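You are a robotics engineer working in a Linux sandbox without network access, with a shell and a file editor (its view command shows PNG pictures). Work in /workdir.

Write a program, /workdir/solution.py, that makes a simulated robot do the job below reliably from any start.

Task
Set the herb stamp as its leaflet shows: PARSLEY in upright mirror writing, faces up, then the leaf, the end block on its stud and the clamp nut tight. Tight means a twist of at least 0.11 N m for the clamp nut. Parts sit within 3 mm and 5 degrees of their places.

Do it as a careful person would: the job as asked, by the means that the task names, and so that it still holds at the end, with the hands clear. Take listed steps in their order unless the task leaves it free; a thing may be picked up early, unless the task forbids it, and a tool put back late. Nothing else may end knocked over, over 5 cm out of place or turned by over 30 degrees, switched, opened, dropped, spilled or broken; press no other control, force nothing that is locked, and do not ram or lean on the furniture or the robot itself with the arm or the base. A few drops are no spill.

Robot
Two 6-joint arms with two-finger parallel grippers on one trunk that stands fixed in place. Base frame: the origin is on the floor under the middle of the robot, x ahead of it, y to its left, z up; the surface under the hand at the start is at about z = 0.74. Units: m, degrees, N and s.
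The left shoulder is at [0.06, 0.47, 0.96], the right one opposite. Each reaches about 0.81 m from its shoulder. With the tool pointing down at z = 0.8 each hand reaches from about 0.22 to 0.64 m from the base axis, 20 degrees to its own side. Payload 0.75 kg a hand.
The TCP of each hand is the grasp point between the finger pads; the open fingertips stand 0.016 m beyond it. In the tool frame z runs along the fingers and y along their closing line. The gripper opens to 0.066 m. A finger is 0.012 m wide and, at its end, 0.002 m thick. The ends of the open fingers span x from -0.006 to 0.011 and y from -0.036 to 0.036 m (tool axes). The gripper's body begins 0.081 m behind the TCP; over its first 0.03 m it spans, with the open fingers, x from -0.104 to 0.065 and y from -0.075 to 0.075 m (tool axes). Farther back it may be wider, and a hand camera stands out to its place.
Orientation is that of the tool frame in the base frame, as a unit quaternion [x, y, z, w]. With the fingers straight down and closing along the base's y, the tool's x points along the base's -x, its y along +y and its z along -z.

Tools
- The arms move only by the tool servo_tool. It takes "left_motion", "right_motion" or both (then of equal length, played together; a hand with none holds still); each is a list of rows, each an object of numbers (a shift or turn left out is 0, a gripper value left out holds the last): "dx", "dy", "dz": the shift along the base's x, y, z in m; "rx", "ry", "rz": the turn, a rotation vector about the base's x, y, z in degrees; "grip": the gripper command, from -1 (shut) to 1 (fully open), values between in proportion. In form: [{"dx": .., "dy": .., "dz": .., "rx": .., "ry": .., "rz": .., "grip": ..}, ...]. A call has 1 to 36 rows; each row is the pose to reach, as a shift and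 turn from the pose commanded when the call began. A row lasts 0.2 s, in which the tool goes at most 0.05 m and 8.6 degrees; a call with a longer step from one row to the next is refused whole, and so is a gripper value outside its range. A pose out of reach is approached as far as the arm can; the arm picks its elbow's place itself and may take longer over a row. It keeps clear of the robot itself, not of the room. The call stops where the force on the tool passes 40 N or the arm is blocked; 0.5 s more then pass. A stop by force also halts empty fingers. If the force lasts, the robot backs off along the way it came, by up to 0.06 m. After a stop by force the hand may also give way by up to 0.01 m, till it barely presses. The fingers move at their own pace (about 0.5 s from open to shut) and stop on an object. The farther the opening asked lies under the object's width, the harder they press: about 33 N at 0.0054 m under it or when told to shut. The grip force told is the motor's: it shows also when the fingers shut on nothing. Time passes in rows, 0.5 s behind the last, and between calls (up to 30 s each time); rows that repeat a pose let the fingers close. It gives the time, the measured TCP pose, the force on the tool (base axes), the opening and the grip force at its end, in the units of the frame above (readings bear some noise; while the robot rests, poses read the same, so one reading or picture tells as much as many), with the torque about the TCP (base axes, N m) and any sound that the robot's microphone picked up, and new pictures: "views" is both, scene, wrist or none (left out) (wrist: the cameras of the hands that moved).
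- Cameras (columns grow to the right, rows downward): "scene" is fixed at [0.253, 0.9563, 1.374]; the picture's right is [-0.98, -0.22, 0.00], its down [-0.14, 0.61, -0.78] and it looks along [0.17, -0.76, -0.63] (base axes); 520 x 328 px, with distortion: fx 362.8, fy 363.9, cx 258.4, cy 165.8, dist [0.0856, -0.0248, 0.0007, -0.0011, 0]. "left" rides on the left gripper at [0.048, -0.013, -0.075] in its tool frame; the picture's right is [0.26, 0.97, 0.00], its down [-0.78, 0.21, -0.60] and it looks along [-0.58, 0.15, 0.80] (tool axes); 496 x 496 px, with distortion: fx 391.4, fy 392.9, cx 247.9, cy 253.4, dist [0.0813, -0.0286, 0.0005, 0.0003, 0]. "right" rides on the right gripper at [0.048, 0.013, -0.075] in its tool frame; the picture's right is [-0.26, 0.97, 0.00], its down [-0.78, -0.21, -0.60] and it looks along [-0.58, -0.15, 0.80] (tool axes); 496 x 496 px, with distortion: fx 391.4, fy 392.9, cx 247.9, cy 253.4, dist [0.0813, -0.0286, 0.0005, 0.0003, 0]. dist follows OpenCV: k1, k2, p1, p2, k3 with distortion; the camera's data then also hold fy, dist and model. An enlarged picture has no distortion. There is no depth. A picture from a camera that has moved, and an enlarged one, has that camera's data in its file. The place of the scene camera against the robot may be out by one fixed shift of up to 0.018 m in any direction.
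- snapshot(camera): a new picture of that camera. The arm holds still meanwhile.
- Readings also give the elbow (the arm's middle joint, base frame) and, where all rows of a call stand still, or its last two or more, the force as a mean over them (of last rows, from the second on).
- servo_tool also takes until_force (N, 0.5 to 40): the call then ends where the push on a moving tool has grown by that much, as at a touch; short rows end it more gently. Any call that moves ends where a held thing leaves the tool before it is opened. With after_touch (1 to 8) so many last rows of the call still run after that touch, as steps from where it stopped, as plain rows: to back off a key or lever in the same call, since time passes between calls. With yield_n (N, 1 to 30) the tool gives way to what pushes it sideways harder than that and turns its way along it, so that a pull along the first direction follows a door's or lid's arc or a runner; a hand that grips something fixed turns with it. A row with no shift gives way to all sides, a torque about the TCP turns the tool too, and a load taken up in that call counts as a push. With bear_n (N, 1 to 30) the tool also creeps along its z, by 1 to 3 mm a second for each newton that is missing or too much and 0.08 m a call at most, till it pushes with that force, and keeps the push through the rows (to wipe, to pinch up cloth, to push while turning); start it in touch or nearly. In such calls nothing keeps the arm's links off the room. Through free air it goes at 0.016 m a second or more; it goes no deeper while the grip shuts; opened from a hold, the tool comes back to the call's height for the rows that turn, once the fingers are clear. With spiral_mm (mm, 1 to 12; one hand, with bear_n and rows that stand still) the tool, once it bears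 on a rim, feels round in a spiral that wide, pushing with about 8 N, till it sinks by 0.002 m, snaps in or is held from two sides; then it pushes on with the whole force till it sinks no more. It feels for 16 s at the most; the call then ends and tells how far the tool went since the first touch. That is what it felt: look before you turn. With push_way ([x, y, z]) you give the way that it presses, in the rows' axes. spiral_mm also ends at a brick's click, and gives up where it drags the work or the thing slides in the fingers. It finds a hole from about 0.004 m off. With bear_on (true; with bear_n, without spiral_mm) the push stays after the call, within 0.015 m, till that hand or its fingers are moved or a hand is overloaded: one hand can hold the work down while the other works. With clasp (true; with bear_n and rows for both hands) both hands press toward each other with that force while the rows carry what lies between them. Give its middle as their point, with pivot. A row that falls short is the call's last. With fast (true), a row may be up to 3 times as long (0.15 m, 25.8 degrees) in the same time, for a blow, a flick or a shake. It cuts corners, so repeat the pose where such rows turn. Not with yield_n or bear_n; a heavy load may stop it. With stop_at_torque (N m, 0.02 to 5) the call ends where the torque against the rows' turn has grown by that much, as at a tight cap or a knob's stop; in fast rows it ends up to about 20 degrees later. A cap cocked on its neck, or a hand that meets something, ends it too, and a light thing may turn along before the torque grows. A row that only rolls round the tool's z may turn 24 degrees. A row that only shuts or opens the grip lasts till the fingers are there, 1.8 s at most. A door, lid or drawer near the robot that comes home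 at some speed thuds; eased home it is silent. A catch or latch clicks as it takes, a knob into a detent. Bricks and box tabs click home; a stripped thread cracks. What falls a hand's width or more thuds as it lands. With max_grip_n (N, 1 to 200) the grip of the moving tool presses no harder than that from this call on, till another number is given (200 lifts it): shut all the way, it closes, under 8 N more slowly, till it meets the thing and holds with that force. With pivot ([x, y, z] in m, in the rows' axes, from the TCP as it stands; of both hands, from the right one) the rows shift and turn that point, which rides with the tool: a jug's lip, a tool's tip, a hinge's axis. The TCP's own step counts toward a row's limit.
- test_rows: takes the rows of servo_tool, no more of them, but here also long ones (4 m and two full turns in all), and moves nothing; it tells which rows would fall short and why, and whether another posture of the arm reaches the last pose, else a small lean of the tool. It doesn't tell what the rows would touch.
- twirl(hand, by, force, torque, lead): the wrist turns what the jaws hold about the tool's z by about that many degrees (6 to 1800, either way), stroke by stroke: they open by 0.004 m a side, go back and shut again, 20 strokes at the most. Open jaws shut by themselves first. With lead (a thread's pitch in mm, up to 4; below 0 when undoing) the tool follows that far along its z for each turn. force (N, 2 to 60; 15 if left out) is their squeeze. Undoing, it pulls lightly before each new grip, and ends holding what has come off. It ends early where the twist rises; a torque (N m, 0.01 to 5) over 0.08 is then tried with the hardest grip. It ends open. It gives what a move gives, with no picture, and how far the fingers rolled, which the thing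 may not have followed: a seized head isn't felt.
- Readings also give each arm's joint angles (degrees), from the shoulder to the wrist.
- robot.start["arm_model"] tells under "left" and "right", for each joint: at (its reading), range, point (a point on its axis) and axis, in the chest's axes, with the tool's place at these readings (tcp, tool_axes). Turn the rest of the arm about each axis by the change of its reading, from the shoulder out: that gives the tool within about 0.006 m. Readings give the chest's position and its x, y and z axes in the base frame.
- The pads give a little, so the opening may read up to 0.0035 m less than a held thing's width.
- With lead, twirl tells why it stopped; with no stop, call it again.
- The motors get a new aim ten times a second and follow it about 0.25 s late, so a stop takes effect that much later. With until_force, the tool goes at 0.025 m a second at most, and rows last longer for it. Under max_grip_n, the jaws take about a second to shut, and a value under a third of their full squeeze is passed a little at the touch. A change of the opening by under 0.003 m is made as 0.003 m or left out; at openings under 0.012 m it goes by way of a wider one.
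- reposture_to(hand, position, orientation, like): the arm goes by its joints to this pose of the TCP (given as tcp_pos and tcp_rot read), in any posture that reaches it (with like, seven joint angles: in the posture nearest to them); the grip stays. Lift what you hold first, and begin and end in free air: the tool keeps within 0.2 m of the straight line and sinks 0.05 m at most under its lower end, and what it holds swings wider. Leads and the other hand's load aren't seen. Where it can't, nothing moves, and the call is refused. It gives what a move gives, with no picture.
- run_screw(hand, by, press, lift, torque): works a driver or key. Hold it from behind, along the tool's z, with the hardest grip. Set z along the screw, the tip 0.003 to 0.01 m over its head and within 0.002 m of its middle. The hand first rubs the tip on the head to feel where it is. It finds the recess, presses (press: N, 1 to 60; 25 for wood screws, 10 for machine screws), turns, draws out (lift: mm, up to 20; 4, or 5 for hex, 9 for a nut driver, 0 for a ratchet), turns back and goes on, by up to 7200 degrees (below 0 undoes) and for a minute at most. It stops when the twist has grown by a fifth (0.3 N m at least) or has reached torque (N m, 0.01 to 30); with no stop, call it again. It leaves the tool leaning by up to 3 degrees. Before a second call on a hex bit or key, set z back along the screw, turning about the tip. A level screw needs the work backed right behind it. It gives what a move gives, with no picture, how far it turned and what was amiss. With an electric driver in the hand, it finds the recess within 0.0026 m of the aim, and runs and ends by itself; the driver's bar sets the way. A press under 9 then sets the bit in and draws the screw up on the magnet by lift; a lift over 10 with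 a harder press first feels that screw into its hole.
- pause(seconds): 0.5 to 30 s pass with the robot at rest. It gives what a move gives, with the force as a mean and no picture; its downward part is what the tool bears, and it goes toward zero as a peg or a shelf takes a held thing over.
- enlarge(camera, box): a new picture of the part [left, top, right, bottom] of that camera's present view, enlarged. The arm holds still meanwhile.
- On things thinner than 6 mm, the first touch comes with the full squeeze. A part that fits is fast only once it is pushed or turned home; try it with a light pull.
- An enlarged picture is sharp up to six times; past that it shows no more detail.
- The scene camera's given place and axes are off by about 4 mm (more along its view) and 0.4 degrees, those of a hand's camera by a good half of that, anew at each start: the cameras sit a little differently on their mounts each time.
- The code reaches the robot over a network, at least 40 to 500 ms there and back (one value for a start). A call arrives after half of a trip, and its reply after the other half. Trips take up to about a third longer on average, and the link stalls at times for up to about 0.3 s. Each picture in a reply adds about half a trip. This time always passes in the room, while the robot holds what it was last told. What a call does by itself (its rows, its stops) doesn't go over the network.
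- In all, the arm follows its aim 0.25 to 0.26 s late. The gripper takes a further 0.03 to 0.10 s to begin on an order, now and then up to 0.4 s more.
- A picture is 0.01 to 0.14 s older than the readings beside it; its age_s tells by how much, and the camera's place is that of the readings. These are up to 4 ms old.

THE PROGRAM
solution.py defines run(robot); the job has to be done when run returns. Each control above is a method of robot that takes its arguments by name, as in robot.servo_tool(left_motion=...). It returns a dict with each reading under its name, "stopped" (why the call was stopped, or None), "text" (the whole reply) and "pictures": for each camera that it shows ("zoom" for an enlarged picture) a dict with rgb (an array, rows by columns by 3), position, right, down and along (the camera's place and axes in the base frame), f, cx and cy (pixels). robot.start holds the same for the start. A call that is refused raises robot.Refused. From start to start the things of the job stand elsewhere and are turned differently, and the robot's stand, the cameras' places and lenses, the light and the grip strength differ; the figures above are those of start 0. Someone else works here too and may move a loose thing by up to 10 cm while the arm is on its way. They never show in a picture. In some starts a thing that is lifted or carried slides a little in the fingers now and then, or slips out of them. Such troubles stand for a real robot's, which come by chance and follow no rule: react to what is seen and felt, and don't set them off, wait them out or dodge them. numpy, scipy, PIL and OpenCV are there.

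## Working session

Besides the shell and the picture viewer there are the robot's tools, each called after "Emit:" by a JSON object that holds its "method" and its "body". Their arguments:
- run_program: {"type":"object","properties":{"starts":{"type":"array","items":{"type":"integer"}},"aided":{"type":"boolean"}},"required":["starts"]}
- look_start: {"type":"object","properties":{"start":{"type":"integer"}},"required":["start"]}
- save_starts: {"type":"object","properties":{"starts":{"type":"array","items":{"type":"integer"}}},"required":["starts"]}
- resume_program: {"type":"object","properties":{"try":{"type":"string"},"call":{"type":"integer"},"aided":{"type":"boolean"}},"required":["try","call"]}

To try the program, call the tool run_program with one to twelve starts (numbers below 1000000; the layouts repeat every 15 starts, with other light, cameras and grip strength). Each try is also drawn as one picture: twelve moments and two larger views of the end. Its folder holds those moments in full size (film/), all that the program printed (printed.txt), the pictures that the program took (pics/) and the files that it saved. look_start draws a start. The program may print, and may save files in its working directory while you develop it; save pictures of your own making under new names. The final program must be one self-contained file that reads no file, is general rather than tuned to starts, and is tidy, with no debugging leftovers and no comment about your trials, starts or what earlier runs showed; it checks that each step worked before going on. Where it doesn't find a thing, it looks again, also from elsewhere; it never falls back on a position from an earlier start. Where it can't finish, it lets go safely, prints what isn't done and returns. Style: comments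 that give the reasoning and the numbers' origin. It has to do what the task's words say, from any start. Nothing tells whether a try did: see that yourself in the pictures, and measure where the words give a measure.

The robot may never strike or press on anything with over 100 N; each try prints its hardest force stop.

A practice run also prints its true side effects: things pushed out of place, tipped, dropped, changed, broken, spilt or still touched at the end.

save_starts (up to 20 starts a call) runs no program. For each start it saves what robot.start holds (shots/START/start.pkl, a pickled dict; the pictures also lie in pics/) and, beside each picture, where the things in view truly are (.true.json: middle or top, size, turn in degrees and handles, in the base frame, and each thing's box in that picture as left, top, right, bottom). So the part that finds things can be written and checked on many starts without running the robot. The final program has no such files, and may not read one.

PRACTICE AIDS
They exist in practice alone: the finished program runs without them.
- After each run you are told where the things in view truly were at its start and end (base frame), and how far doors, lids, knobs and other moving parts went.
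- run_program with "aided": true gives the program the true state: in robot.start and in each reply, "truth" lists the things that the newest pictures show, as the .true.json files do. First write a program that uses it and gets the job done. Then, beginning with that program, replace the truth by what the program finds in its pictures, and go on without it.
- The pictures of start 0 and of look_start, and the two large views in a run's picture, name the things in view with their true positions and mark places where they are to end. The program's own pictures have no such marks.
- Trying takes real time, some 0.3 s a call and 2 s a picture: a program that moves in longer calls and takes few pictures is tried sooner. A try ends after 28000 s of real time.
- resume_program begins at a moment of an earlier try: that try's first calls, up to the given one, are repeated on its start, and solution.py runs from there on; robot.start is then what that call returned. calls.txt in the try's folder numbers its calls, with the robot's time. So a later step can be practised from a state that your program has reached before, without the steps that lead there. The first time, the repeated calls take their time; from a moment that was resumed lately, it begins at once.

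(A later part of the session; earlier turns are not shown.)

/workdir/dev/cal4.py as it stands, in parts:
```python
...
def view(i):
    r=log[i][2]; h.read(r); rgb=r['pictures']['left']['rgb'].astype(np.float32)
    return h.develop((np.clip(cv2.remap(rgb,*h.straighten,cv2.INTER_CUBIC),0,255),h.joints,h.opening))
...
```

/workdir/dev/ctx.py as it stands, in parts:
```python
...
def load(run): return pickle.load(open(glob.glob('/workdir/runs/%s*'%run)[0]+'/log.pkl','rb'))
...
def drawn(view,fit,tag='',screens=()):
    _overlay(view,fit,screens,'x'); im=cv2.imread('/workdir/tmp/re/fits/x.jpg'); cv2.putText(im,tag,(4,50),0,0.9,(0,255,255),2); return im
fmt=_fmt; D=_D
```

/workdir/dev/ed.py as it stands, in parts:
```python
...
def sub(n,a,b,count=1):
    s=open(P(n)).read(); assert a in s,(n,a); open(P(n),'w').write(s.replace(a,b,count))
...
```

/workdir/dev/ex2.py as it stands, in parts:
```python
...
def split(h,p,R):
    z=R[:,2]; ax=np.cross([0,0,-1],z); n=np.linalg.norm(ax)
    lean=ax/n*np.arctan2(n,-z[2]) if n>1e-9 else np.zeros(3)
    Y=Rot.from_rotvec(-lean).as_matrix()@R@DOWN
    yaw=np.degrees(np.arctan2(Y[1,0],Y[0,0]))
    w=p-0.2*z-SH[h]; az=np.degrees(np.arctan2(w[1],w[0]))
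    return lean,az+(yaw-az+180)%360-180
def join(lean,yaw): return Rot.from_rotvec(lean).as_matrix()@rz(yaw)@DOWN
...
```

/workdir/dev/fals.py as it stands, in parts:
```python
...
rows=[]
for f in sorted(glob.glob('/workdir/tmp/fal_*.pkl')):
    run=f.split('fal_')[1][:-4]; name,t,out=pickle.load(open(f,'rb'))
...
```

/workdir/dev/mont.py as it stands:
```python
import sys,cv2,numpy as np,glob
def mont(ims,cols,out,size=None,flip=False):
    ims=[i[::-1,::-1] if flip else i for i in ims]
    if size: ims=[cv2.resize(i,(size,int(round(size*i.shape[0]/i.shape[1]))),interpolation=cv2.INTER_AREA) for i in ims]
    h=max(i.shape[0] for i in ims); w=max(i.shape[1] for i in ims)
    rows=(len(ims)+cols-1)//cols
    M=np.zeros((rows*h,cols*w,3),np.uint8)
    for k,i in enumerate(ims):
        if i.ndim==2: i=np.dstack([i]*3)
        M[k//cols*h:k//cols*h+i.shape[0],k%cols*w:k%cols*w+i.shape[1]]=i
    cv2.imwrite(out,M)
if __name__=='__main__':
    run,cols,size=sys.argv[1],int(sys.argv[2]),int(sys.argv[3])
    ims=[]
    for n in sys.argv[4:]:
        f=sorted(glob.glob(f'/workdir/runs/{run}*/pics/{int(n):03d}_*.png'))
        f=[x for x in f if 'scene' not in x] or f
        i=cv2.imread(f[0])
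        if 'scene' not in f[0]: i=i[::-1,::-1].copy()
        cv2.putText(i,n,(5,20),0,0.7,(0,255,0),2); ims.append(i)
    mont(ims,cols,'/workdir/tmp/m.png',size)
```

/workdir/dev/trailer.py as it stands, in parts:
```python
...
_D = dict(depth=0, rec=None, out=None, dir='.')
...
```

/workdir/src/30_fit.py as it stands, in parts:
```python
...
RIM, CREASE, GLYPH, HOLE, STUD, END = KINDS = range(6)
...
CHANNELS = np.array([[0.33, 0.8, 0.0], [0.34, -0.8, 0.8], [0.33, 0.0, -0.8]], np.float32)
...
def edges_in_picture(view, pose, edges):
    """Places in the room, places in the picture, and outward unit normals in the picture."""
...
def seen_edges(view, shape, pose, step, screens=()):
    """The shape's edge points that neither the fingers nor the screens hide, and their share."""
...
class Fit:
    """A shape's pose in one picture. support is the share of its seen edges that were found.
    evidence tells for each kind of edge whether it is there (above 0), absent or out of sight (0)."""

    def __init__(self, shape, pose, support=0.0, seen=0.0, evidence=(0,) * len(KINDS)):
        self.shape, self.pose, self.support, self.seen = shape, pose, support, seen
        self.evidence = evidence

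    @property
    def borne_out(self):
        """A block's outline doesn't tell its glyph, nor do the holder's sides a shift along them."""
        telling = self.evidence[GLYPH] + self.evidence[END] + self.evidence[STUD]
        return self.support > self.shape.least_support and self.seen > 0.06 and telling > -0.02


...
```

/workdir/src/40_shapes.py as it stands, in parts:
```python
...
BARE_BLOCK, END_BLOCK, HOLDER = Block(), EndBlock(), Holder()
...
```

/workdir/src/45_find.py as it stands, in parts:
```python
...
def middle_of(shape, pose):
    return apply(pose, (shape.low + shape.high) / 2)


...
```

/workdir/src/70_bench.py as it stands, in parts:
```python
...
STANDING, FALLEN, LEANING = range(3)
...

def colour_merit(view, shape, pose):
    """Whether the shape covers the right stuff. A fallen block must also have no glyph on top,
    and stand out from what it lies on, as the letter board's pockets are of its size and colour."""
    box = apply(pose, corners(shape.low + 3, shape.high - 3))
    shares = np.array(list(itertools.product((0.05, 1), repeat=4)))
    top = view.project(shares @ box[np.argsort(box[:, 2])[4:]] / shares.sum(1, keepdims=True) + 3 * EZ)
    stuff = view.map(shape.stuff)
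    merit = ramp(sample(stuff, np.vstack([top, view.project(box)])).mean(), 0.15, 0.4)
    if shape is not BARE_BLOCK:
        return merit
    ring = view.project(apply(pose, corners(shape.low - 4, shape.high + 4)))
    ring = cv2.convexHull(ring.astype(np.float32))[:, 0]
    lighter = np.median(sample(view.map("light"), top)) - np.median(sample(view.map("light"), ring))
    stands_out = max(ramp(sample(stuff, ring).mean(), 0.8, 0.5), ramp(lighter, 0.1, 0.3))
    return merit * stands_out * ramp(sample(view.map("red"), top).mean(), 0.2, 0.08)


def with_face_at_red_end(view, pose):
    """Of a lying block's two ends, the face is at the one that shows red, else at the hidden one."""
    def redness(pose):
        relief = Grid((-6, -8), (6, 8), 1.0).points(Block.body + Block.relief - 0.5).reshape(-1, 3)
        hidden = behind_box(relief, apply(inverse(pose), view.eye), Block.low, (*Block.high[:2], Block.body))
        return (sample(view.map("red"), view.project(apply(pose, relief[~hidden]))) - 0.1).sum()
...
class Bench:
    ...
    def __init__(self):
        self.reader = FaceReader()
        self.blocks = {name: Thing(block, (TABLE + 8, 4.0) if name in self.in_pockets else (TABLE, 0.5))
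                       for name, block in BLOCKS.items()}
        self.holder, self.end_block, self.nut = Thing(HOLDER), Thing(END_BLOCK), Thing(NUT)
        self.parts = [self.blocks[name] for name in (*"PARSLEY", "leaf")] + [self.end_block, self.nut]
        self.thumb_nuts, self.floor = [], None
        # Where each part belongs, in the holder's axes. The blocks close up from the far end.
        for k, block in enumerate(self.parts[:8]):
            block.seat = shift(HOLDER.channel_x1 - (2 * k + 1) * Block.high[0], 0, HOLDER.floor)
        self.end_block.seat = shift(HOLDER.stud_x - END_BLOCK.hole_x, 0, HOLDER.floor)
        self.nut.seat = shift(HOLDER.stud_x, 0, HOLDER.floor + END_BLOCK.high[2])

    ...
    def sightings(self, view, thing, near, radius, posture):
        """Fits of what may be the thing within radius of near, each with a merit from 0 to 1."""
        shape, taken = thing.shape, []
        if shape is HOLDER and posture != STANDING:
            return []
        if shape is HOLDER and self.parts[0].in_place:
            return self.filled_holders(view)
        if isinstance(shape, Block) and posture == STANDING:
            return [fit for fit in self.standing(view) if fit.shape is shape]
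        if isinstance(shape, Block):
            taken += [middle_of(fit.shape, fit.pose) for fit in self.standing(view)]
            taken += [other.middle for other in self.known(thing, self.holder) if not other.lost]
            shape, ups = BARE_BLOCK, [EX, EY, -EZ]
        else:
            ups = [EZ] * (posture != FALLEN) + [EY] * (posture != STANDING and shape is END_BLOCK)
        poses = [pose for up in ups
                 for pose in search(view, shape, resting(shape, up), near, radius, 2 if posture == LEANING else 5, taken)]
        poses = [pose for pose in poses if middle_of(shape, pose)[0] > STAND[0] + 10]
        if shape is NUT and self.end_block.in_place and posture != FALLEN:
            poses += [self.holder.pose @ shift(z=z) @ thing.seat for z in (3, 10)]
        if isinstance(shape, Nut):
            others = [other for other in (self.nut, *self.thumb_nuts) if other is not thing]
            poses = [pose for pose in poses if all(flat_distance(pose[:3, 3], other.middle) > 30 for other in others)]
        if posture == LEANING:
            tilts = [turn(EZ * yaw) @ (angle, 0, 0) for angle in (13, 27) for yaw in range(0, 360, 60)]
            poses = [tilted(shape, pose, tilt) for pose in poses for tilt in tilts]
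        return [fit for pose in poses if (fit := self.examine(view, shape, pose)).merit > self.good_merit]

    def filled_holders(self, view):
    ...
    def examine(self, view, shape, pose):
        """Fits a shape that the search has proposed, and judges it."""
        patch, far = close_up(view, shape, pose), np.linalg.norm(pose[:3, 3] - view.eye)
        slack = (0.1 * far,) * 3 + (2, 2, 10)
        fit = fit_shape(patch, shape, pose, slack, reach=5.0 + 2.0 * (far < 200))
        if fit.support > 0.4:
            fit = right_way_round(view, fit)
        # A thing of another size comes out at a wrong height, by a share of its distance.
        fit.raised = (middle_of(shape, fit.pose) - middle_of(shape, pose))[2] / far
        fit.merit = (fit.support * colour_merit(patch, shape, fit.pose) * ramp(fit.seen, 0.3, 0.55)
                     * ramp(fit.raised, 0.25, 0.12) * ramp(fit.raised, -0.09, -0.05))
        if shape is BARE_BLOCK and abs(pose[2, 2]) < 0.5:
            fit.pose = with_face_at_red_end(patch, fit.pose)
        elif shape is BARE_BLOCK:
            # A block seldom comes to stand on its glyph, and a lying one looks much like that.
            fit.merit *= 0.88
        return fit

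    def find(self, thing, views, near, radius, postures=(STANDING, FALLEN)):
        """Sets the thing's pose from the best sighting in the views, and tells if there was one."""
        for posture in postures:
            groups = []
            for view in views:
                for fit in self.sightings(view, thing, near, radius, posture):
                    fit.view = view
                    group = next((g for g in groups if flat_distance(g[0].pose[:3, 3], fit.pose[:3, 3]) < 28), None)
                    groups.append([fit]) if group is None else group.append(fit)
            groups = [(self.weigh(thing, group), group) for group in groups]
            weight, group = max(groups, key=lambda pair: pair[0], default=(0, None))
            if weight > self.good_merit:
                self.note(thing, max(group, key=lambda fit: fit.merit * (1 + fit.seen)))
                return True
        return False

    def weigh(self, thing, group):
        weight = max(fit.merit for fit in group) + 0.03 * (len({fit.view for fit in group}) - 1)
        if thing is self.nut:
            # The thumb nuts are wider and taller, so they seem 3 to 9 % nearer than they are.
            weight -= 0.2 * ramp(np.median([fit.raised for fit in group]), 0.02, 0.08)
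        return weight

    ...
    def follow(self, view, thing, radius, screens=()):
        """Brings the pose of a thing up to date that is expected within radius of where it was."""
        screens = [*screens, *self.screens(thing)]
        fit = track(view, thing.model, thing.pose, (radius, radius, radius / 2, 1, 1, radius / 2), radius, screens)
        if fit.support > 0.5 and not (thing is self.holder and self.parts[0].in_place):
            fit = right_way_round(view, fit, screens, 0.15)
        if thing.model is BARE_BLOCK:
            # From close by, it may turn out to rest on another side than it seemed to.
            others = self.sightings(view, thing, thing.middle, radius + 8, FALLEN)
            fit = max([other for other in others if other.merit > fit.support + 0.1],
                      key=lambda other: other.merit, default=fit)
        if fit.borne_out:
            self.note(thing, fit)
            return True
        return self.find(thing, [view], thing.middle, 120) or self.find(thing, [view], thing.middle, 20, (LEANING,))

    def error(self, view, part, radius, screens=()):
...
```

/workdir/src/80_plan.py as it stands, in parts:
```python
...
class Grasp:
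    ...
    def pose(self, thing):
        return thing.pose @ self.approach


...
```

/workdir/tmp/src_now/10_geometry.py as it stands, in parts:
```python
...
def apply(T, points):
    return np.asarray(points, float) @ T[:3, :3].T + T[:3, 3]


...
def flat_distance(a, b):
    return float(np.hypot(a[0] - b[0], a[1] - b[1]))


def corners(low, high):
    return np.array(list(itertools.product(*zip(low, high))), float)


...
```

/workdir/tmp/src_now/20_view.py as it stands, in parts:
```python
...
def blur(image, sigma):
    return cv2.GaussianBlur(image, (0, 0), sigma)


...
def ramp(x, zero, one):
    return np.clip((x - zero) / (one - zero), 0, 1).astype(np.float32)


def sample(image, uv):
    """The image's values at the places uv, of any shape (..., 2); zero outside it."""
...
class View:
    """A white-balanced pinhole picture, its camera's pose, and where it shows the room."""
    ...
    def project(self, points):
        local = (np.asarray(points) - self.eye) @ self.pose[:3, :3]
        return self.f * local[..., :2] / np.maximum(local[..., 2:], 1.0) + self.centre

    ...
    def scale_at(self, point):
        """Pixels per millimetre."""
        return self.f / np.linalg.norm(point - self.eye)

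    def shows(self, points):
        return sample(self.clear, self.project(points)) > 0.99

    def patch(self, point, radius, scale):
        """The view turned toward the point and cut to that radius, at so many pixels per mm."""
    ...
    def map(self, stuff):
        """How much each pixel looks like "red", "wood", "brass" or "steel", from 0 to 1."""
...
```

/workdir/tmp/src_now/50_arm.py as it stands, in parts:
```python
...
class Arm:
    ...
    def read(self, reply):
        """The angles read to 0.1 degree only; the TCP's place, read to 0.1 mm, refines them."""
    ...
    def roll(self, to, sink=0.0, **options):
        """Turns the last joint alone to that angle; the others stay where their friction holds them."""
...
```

View /workdir/tmp/m.png

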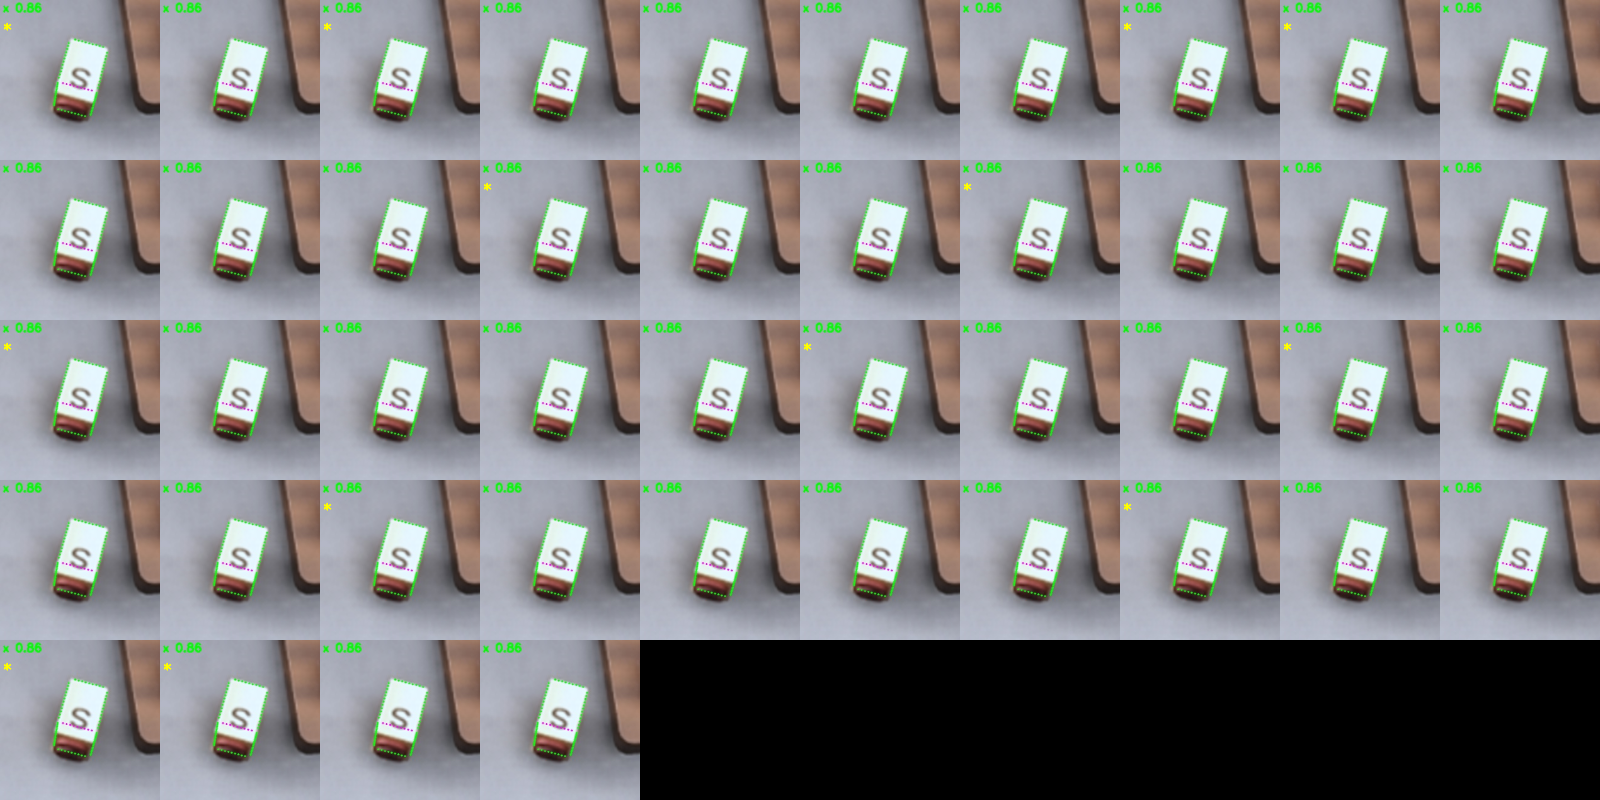

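```bash
cd /workdir/dev; sed -i "s/^TRUE={}/D.update(out=open(os.devnull,'w'),dir='\/workdir\/tmp\/re2'); os.makedirs('\/workdir\/tmp\/re2\/fits',exist_ok=True); D['rec']=type('R',(),dict(log=[0],truth={}))()/" fals.py; grep -n "_overlay" -A14 trailer.py | head -30; python - <<'E'
import re
s=open('ctx.py').read()
s=s.replace("im=cv2.imread('/workdir/tmp/re/fits/x.jpg')","im=cv2.imread(_D['dir']+'/fits/x.jpg')")
open('ctx.py','w').write(s)
E
OMP_NUM_THREADS=1 timeout 300 python fals.py | tail -3
```

```text
61:def _overlay(view, fit, screens, tag):
62-    p = close_up(view, fit.shape, fit.pose); z = 2
63-    im = cv2.resize(np.clip(p.rgb[..., ::-1], 0, 255).astype(np.uint8), None, fx=z, fy=z, interpolation=cv2.INTER_CUBIC)
64-    e, _ = seen_edges(p, fit.shape, fit.pose, max(fit.shape.step, 3 / p.scale_at(fit.pose[:3, 3])), screens)
65-    for uv, k in zip(p.project(apply(fit.pose, e[:, :3])), e[:, 9]):
66-        cv2.circle(im, tuple(np.round(((uv + 0.5) * z - 0.5) * 4).astype(int).tolist()), 4, [(0, 255, 0), (255, 0, 255), (255, 255, 0), (0, 255, 255), (255, 0, 0), (0, 128, 255), (0, 0, 255)][int(k)], -1, cv2.LINE_AA, 2)
67-    im = im[::-1, ::-1].copy(); cv2.putText(im, '%s %.2f' % (tag, fit.support), (4, 18), 0, 0.6, (0, 255, 0), 2)
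68-    cv2.imwrite('%s/fits/%s.jpg' % (_D['dir'], tag), im)
69-_track, _run = track, run
70-def track(view, shape, pose, slack, radius, screens=()):
71-    fit = _track(view, shape, pose, slack, radius, screens); d = inverse(pose) @ fit.pose
72-    _say('track', shape.name, 'sup %.2f seen %.2f' % (fit.support, fit.seen), 'd', d, '->', fit.pose)
73:    _overlay(view, fit, screens, '%04d_%s' % (len(_D['rec'].log) - 1, str(shape.name).replace(' ', '')))
74-    return fit
75-def print(*a, **k):
76-    _say('PRINT', ' '.join(map(str, a)))
77-    if not str(a[0]).startswith(('Trouble', 'Looking', 'The clamp')): __import__('builtins').print(*a, **k)
78-for _c in (Worker, Job):
79-    for _n in [n for n, f in vars(_c).items() if callable(f) and n[0] != '_' and n not in ('park', 'travel', 'hold_at', 'step', 'work', 'awkward', 'held_at', 'watch', 'watch_again', 'look_at_held', 'calibrate')]: _trace(_c, _n)
80-_trace(Worker, 'watch', lambda s, r, hand, thing, *a, **k: _say('seen', thing.name, thing.middle, 'y%.1f' % heading(thing.pose[:3, 0]), _true(thing)), False)
81-_trace(Worker, 'look_at_held', lambda s, r, hand, **k: _say('hold', inverse(frame(DOWN)) @ hand.hold, 'w%.1f' % hand.opening, 'at', hand.pose @ hand.hold, _true(hand.held)), False)
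82-_trace(Job, 'held_at', lambda s, r: _say('rel', inverse(s.bench.holder.pose) @ s.setter.pose @ s.setter.hold), False)
83-_trace(Bench, 'sits', lambda s, r, view, part: _say('sits', part.name, bool(r)), False)
84-_trace(Worker, 'calibrate', lambda s, r, *a: [_say('offsets', h.side, h.offsets, np.sqrt(np.diag(getattr(h, 'offset_doubt', np.eye(6))))) for h in s.hands], False)
85-_trace(Worker, 'survey', lambda s, r, *a: [_say(t.name, 'None' if t.lost else t.middle, '' if t.lost else 'y%.0f up%.1f' % (heading(t.pose[:3, 0]), t.pose[2, 2]), _true(t)) for t in [s.bench.holder, *s.bench.parts]], False)
86-_trace(Worker, 'seek', lambda s, r, t: _say('found', t.name, t.pose, _true(t)), False)
87-_F = lambda s: np.array(s.reply[s.side + '_wrist_force'])
048_start217 7 S  | *0.90+2 r-0.01 (472,163) | 0.64+0 r0.04 (594,325) | 0.57+1 r-0.03 (800,-299) | 0.48+3 r0.02 (582,129) | 0.51+1 r0.14 (560,-227)
048_start220 10 L  | 0.69+0 r0.07 (453,-161) | *0.68+0 r0.00 (660,187) | 0.59+2 r0.03 (513,4) | 0.56+1 r-0.02 (661,-297) | 0.51+1 r0.07 (601,336)
049_start230 5 L  | *0.83+2 r0.02 (582,154) | 0.65+0 r0.03 (556,90) | 0.59+2 r0.07 (522,-89) | 0.61+0 r0.01 (345,158) | 0.53+1 r-0.06 (568,-63)
```

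View /workdir/tmp/m.png

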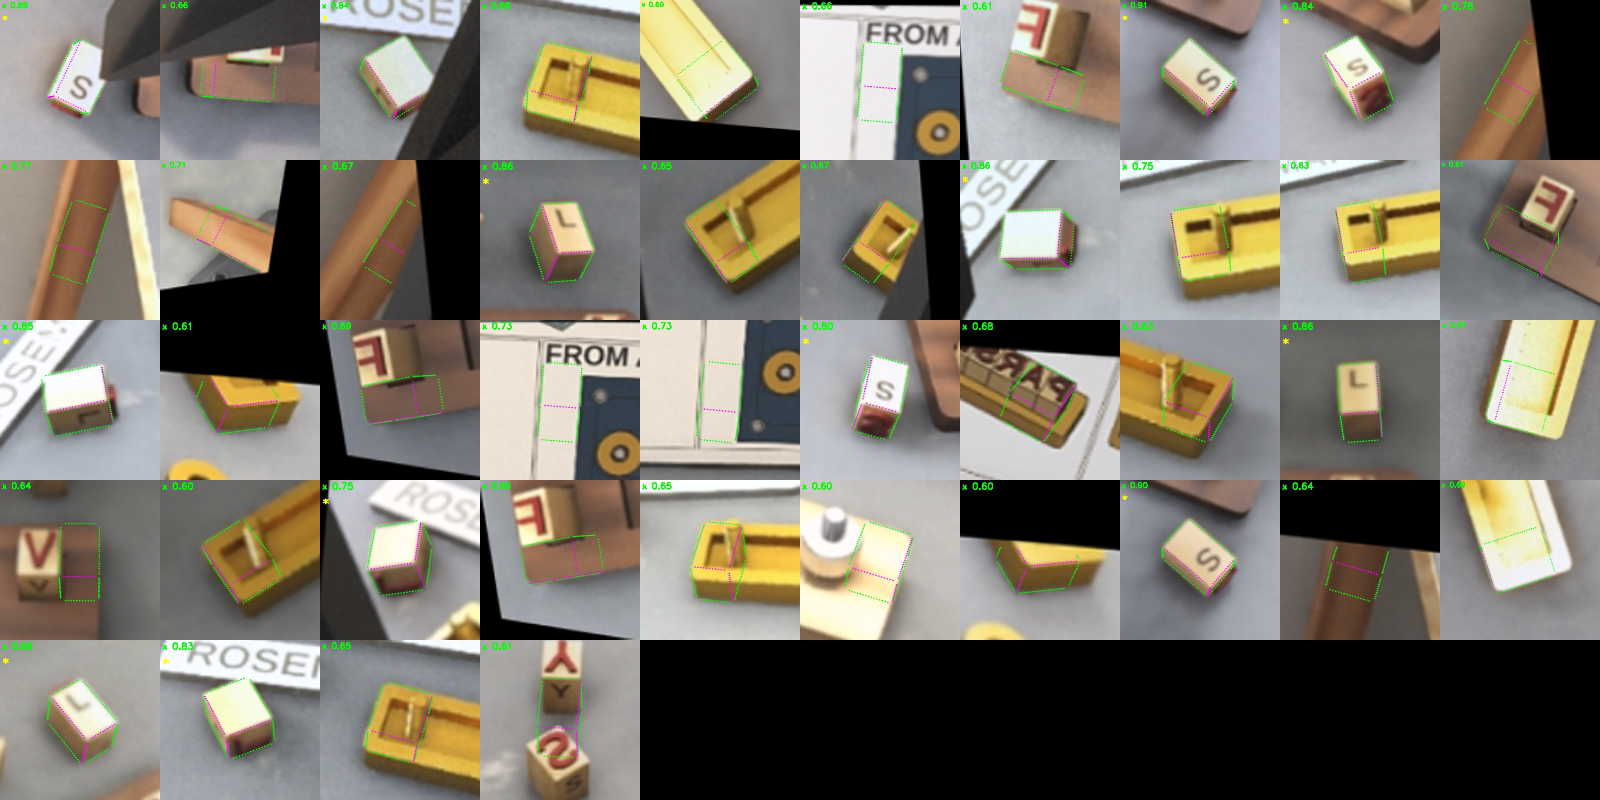

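```bash
cd /workdir/dev; cat > fal2.py <<'E'
from ctx import *
rows=[]
def feats(view,pose):
    shape=BARE_BLOCK
    edges,_=seen_edges(view,shape,pose,1.5)
    edges=edges[edges[:,9]==RIM]
    if len(edges)<8: return None
    pts,uv,n=edges_in_picture(view,pose,edges)
    s=view.scale_at(pose[:3,3])
    col=np.log(blur(view.rgb,0.7*s/2)+20)@CHANNELS
    d=2.5*s
    a,b=sample(col,uv-d*n),sample(col,uv+d*n)
    ok=view.shows(pts)&(sample(view.clear,uv+d*n)>0.99)
    diff=np.linalg.norm(a-b,axis=1)[ok]
    w=view.map('wood'); out=sample(w,uv+1.4*d*n)[ok]; ins=sample(w,uv-d*n)[ok]
    if not ok.any(): return None
    return dict(closed=ramp(diff,0.05,0.2).mean(),c2=ramp(diff,0.1,0.3).mean(),out=out.mean(),ins=ins.mean(),step=np.clip(ins-out,0,1).mean(),ok=ok.mean())
for f in sorted(glob.glob('/workdir/tmp/fal_*.pkl')):
    run=f.split('fal_')[1][:-4]; name,t,out=pickle.load(open(f,'rb'))
    p=None if t is None else np.array(t['centre'])*1000
    for o in out:
        if o['merit']<0.55: continue
        mid=middle_of(BARE_BLOCK,o['pose']); true=p is not None and flat_distance(mid,p)<20
        ft=feats(View(*o['patch']),o['pose'])
        if ft: rows.append((true,run,o['i'],o['merit'],o['support'],o['seen'],o['raised'],abs(o['pose'][2,2])>0.5,ft,mid))
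for true in (True,False):
    R=[r for r in rows if r[0]==true]
    say('TRUE' if true else 'FALSE',len(R))
    for k in ('closed','c2','out','ins','step'):
        say('  ',k,np.percentile([r[8][k] for r in R],(0,5,25,50,75,95,100)).round(2))
pickle.dump(rows,open('/workdir/tmp/falrows.pkl','wb'))
for r in sorted([r for r in rows if not r[0]],key=lambda r:-r[8]['closed']*r[3])[:14]+sorted([r for r in rows if r[0]],key=lambda r:r[8]['closed']*r[3])[:14]:
    say(r[0],r[1],r[2],'m%.2f s%.2f seen%.2f r%.2f'%r[3:7],r[7],' '.join('%s %.2f'%kv for kv in r[8].items()),r[9].round())
E
OMP_NUM_THREADS=1 timeout 300 python fal2.py; cat ../tmp/fal_a.txt
```

```text
TRUE 67
   closed [0.79 0.83 0.94 0.99 1.   1.   1.  ]
   c2 [0.68 0.78 0.87 0.95 0.98 1.   1.  ]
   out [0.   0.   0.   0.04 0.11 0.18 0.25]
   ins [0.48 0.69 0.83 0.93 0.98 0.99 1.  ]
   step [0.47 0.62 0.73 0.86 0.95 0.98 0.99]
FALSE 119
   closed [0.4  0.48 0.64 0.76 0.83 0.89 1.  ]
   c2 [0.35 0.4  0.56 0.68 0.76 0.83 1.  ]
   out [0.   0.16 0.35 0.48 0.54 0.86 1.  ]
   ins [0.45 0.63 0.91 1.   1.   1.   1.  ]
   step [0.   0.14 0.4  0.5  0.6  0.82 1.  ]
False 033_start155 20 m0.75 s0.75 seen1.00 r-0.01 False closed 0.85 c2 0.82 out 0.50 ins 1.00 step 0.50 ok 1.00 [567.  86. 744.]
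False 033_start155 26 m0.63 s0.75 seen1.00 r0.13 True closed 1.00 c2 0.99 out 0.00 ins 0.74 step 0.74 ok 1.00 [571. 176. 798.]
False 030_start142 32 m0.78 s0.78 seen0.74 r-0.01 False closed 0.80 c2 0.80 out 0.49 ins 1.00 step 0.51 ok 0.94 [770. 358. 747.]
False 033_start155 5 m0.63 s0.63 seen0.63 r0.09 False closed 0.98 c2 0.89 out 0.37 ins 1.00 step 0.63 ok 0.98 [ 610. -191.  779.]
False 030_start142 34 m0.71 s0.71 seen0.85 r0.08 False closed 0.84 c2 0.82 out 0.17 ins 1.00 step 0.83 ok 0.89 [275. 447. 780.]
False 030_start142 30 m0.77 s0.77 seen0.85 r0.09 False closed 0.76 c2 0.76 out 0.65 ins 1.00 step 0.35 ok 1.00 [597. 330. 785.]
False 030_start142 32 m0.74 s0.74 seen0.75 r-0.01 False closed 0.79 c2 0.79 out 0.51 ins 1.00 step 0.49 ok 0.96 [771. 357. 746.]
False 026_start125 20 m0.69 s0.69 seen1.00 r0.03 False closed 0.85 c2 0.81 out 0.50 ins 1.00 step 0.50 ok 1.00 [554.  85. 758.]
False 030_start142 34 m0.71 s0.71 seen0.84 r0.09 False closed 0.83 c2 0.81 out 0.18 ins 1.00 step 0.82 ok 0.87 [275. 447. 782.]
False 042_start215 23 m0.69 s0.69 seen1.00 r0.01 False closed 0.84 c2 0.77 out 0.50 ins 0.99 step 0.50 ok 1.00 [471. 418. 756.]
False 039_start170 20 m0.69 s0.69 seen1.00 r0.01 False closed 0.83 c2 0.67 out 0.46 ins 0.88 step 0.45 ok 1.00 [472. 419. 756.]
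False 042_start215 19 m0.65 s0.65 seen1.00 r0.08 False closed 0.88 c2 0.83 out 0.38 ins 1.00 step 0.62 ok 1.00 [528.  86. 783.]
False 041_start202 16 m0.63 s0.63 seen1.00 r-0.03 False closed 0.90 c2 0.85 out 0.50 ins 1.00 step 0.50 ok 1.00 [ 570. -383.  735.]
False 023_start7 10 m0.57 s0.80 seen0.48 r0.06 False closed 1.00 c2 1.00 out 0.00 ins 1.00 step 1.00 ok 0.97 [ 550. -211.  778.]
True 042_start215 25 m0.56 s0.56 seen1.00 r0.01 False closed 0.79 c2 0.68 out 0.24 ins 0.92 step 0.68 ok 1.00 [576. 157. 756.]
True 033_start155 24 m0.58 s0.58 seen1.00 r0.03 False closed 0.82 c2 0.77 out 0.19 ins 0.81 step 0.64 ok 1.00 [569. 157. 764.]
True 023_start7 20 m0.55 s0.63 seen1.00 r-0.02 True closed 0.88 c2 0.81 out 0.25 ins 0.93 step 0.71 ok 1.00 [477. 165. 749.]
True 048_start217 39 m0.56 s0.56 seen1.00 r-0.02 False closed 0.88 c2 0.80 out 0.12 ins 0.72 step 0.60 ok 1.00 [471. 166. 746.]
True 026_start125 24 m0.63 s0.63 seen1.00 r-0.00 False closed 0.79 c2 0.69 out 0.17 ins 0.88 step 0.71 ok 1.00 [582. 150. 748.]
True 026_start125 18 m0.63 s0.63 seen1.00 r-0.00 False closed 0.82 c2 0.78 out 0.12 ins 0.84 step 0.71 ok 1.00 [585. 150. 747.]
True 048_start217 39 m0.60 s0.68 seen1.00 r-0.04 True closed 0.88 c2 0.87 out 0.12 ins 0.98 step 0.86 ok 1.00 [471. 166. 742.]
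True 033_start155 24 m0.65 s0.65 seen1.00 r0.02 False closed 0.83 c2 0.80 out 0.16 ins 0.85 step 0.69 ok 1.00 [575. 153. 758.]
True 041_start202 30 m0.56 s0.64 seen0.88 r0.03 True closed 1.00 c2 1.00 out 0.01 ins 0.75 step 0.74 ok 0.91 [477. 168. 766.]
True 033_start155 40 m0.66 s0.66 seen1.00 r0.02 False closed 0.86 c2 0.84 out 0.17 ins 0.92 step 0.75 ok 1.00 [574. 144. 758.]
True 026_start127 39 m0.64 s0.73 seen1.00 r-0.02 True closed 0.88 c2 0.87 out 0.12 ins 0.68 step 0.56 ok 1.00 [471. 166. 749.]
True 042_start215 23 m0.60 s0.70 seen1.00 r0.12 True closed 0.99 c2 0.89 out 0.07 ins 0.99 step 0.92 ok 1.00 [567. 166. 794.]
True 039_start170 20 m0.61 s0.69 seen1.00 r0.11 True closed 1.00 c2 0.98 out 0.04 ins 0.91 step 0.87 ok 1.00 [572. 165. 789.]
True 041_start202 30 m0.61 s0.61 seen0.94 r-0.03 False closed 0.99 c2 0.97 out 0.08 ins 0.71 step 0.64 ok 0.94 [474. 156. 737.]
```

```bash
cd /workdir/dev; cat ../tmp/fal_a.txt; cat > fal3.py <<'E'
from ctx import *
def ring_round(view, shape, pose):
    hull = cv2.convexHull(view.project(apply(pose, corners(shape.low - 4, shape.high + 4))).astype(np.float32))[:, 0]
    return np.vstack([hull + share * (np.roll(hull, 1, 0) - hull) for share in (0, 0.25, 0.5, 0.75)])
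rows=[]
for f in sorted(glob.glob('/workdir/tmp/fal_*.pkl')):
    run=f.split('fal_')[1][:-4]; name,t,out=pickle.load(open(f,'rb'))
    p=None if t is None else np.array(t['centre'])*1000
    for o in out:
        v=View(*o['patch']); o['mid']=middle_of(BARE_BLOCK,o['pose'])
        ring=ring_round(v,BARE_BLOCK,o['pose'])
        o['out']=np.maximum(sample(v.map('wood'),ring),1-sample(v.clear,ring)).mean()
        o['bonus']=0.15*ramp(o['out'],0.3,0.15)*ramp(abs(o['raised']),0.07,0.04)
        o['m']=o['merit']+o['bonus']
    groups=[]
    for o in sorted(out,key=lambda o:-o['m']):
        if o['m']<0.68: continue
        g=next((g for g in groups if flat_distance(g[0]['mid'],o['mid'])<28),None)
        groups.append([o]) if g is None else g.append(o)
    groups.sort(key=lambda g:-(g[0]['m']+0.03*(len({o['i'] for o in g})-1)))
    s=''
    for g in groups[:5]:
        o=g[0]; true=p is not None and flat_distance(o['mid'],p)<20
        s+=' | %s%.2f+%d b%.2f o%.2f (%d,%d)'%('*' if true else '',o['m'],len({o['i'] for o in g})-1,o['bonus'],o['out'],*o['mid'][:2])
    say(run,name if t else '-',s)
E
OMP_NUM_THREADS=1 timeout 300 python fal3.py
```

```text
050_start232 S [0.471, 0.164, 0.751] 58
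023_start7 S  | *1.01+3 b0.15 o0.00 (470,164)
026_start125 L  | *0.89+3 b0.15 o0.09 (579,148) | 0.74+0 b0.15 o0.12 (344,350) | 0.69+0 b0.00 o0.41 (554,85)
026_start127 S  | *1.06+4 b0.15 o0.00 (472,164) | 0.72+0 b0.15 o0.12 (653,-144)
030_start142 S  | *0.99+3 b0.15 o0.12 (472,165) | 0.78+0 b0.00 o0.66 (770,357) | 0.77+0 b0.00 o0.68 (596,330) | 0.71+0 b0.00 o0.54 (274,446)
030_start145 L  | *1.01+2 b0.15 o0.00 (663,186)
033_start155 L  | *1.01+4 b0.15 o0.06 (584,150) | 0.75+0 b0.00 o0.44 (566,85)
039_start170 L  | *1.00+1 b0.15 o0.11 (587,155) | 0.73+0 b0.00 o0.46 (785,-419) | 0.73+0 b0.00 o0.54 (755,-416) | 0.69+0 b0.00 o0.38 (472,419)
041_start202 S  | *0.95+0 b0.15 o0.04 (471,165) | 0.72+0 b0.15 o0.11 (644,-149)
041_start205 L  | *1.01+1 b0.15 o0.00 (660,189)
042_start215 L  | *0.88+1 b0.15 o0.05 (586,154) | 0.69+0 b0.00 o0.43 (471,417)
048_start217 S  | *1.05+2 b0.15 o0.00 (472,163)
048_start220 L  | *0.83+0 b0.15 o0.00 (660,187) | 0.69+0 b0.00 o0.42 (453,-161)
049_start230 L  | *0.98+2 b0.15 o0.12 (582,154)
050_start232 S  | *0.90+1 b0.15 o0.00 (470,165) | 0.79+0 b0.00 o0.48 (255,400) | 0.73+0 b0.02 o0.26 (528,-382) | 0.70+0 b0.15 o0.12 (661,-140) | 0.70+0 b0.00 o0.45 (557,-200)
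```

```bash
cd /workdir; cat dev/ed.py; cat > dev/_e.py <<'E'
from ed import *
sub('70','''def colour_merit(view, shape, pose):''','''def ring_round(view, shape, pose):
    """Points of the picture that lie about 4 mm outside the shape's outline."""
    box = view.project(apply(pose, corners(shape.low - 4, shape.high + 4)))
    hull = cv2.convexHull(box.astype(np.float32))[:, 0]
    return np.vstack([hull + share * (np.roll(hull, 1, 0) - hull) for share in (0, 0.25, 0.5, 0.75)])


def colour_merit(view, shape, pose):''')
sub('70','''    ring = view.project(apply(pose, corners(shape.low - 4, shape.high + 4)))
    ring = cv2.convexHull(ring.astype(np.float32))[:, 0]
''','''    ring = ring_round(view, shape, pose)
''')
sub('70','''        if shape is BARE_BLOCK and abs(pose[2, 2]) < 0.5:
            fit.pose = with_face_at_red_end(patch, fit.pose)
        elif shape is BARE_BLOCK:
            # A block seldom comes to stand on its glyph, and a lying one looks much like that.
            fit.merit *= 0.88
        return fit
''','''        if shape is not BARE_BLOCK:
            return fit
        if abs(pose[2, 2]) < 0.5:
            fit.pose = with_face_at_red_end(patch, fit.pose)
        else:
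            # A block seldom comes to stand on its glyph, and a lying one looks much like that.
            fit.merit *= 0.88
        # What only passes for a block is a corner of something larger, with wood or brass round a
        # third of it or more. So a fit that has the bare table all round it is the more credible.
        ring = ring_round(patch, shape, fit.pose)
        joined = np.maximum(sample(patch.map("wood"), ring), 1 - sample(patch.clear, ring)).mean()
        fit.credit = 0.15 * ramp(joined, 0.3, 0.15) * ramp(abs(fit.raised), 0.07, 0.04)
        return fit
''')
sub('70','''        return [fit for pose in poses if (fit := self.examine(view, shape, pose)).merit > self.good_merit]
''','''        fits = [self.examine(view, shape, pose) for pose in poses]
        return [fit for fit in fits if fit.merit + fit.credit > self.good_merit]
''')
sub('70','''            groups = [(self.weigh(thing, group), group) for group in groups]
''','''            groups = [(self.weigh(thing, group, posture), group) for group in groups]
''')
sub('70','''    def weigh(self, thing, group):
        weight = max(fit.merit for fit in group) + 0.03 * (len({fit.view for fit in group}) - 1)
''','''    def weigh(self, thing, group, posture):
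        weight = max(fit.merit + fit.credit for fit in group) + 0.03 * (len({fit.view for fit in group}) - 1)
        if posture != STANDING:
            # What seemed to lie there, and didn't when seen from close by, gives way to other sightings.
            middle = middle_of(group[0].shape, group[0].pose)
            weight -= 0.07 * sum(flat_distance(middle, miss) < 25 for miss in self.misses)
''')
sub('70','''        self.thumb_nuts, self.floor = [], None
''','''        # misses are the places where a fallen thing was expected and not found.
        self.thumb_nuts, self.misses, self.floor = [], [], None
''')
sub('70','''        return self.find(thing, [view], thing.middle, 120) or self.find(thing, [view], thing.middle, 20, (LEANING,))
''','''        if self.find(thing, [view], thing.middle, 120) or self.find(thing, [view], thing.middle, 20, (LEANING,)):
            return True
        if not thing.upright:
            self.misses.append(thing.middle)
        return False
''')
sub('30','''    evidence tells for each kind of edge whether it is there (above 0), absent or out of sight (0)."""
''','''    evidence tells for each kind of edge whether it is there (above 0), absent or out of sight (0).
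    A search adds its merit, from 0 to 1, and a credit for its surroundings."""
''')
sub('30','''        self.evidence = evidence
''','''        self.evidence, self.merit, self.credit = evidence, 0.0, 0.0
''')
E
cd dev; python _e.py; cat ../tmp/fal_a.txt; pkill -f fal.py; grep -n "others = self.sightings" -B3 -A8 ../src/70_bench.py
```

```text
import os; os.chdir('/workdir')
import glob
def P(n): return glob.glob('/workdir/src/%s*.py'%n)[0]
def sub(n,a,b,count=1):
    s=open(P(n)).read(); assert a in s,(n,a); open(P(n),'w').write(s.replace(a,b,count))
def cut(n,a,b,new=''):
    s=open(P(n)).read(); i=s.index(a); j=s.index(b,i+1) if b else len(s); open(P(n),'w').write(s[:i]+new+s[j:])
050_start232 S [0.471, 0.164, 0.751] 58
291-            fit = right_way_round(view, fit, screens, 0.15)
292-        if thing.model is BARE_BLOCK:
293-            # From close by, it may turn out to rest on another side than it seemed to.
294:            others = self.sightings(view, thing, thing.middle, radius + 8, FALLEN)
295-            fit = max([other for other in others if other.merit > fit.support + 0.1],
296-                      key=lambda other: other.merit, default=fit)
297-        if fit.borne_out:
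298-            self.note(thing, fit)
299-            return True
300-        if self.find(thing, [view], thing.middle, 120) or self.find(thing, [view], thing.middle, 20, (LEANING,)):
301-            return True
302-        if not thing.upright:
```

```bash
cd /workdir/dev; cat > fal4.py <<'E'
from ctx import *
D.update(out=open(os.devnull,'w'),dir='/workdir/tmp/re2'); D['rec']=type('R',(),dict(log=[0],truth={}))()
ims=[]
for f in sorted(glob.glob('/workdir/tmp/fal_*.pkl')):
    run=f.split('fal_')[1][:-4]; name,t,out=pickle.load(open(f,'rb'))
    p=None if t is None else np.array(t['centre'])*1000
    for o in out:
        v=View(*o['patch']); o['mid']=middle_of(BARE_BLOCK,o['pose'])
        ring=ring_round(v,BARE_BLOCK,o['pose'])
        o['out']=np.maximum(sample(v.map('wood'),ring),1-sample(v.clear,ring)).mean()
        o['bonus']=0.15*ramp(o['out'],0.3,0.15)*ramp(abs(o['raised']),0.07,0.04)
        o['m']=o['merit']+o['bonus']
        if o['m']>0.62 and o['bonus']>0.01 and not (p is not None and flat_distance(o['mid'],p)<28) or (run=='050_start232' and o['m']>0.75):
            ims.append(cv2.resize(drawn(v,Fit(BARE_BLOCK,o['pose'],o['m']),run[-3:]),(200,200)))
ims+=[ims[0]*0]*(-len(ims)%8)
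cv2.imwrite('/workdir/tmp/m.png',np.vstack([np.hstack(ims[k:k+8]) for k in range(0,len(ims),8)]))
E
OMP_NUM_THREADS=1 timeout 300 python fal4.py
```

```text
(no output)
```

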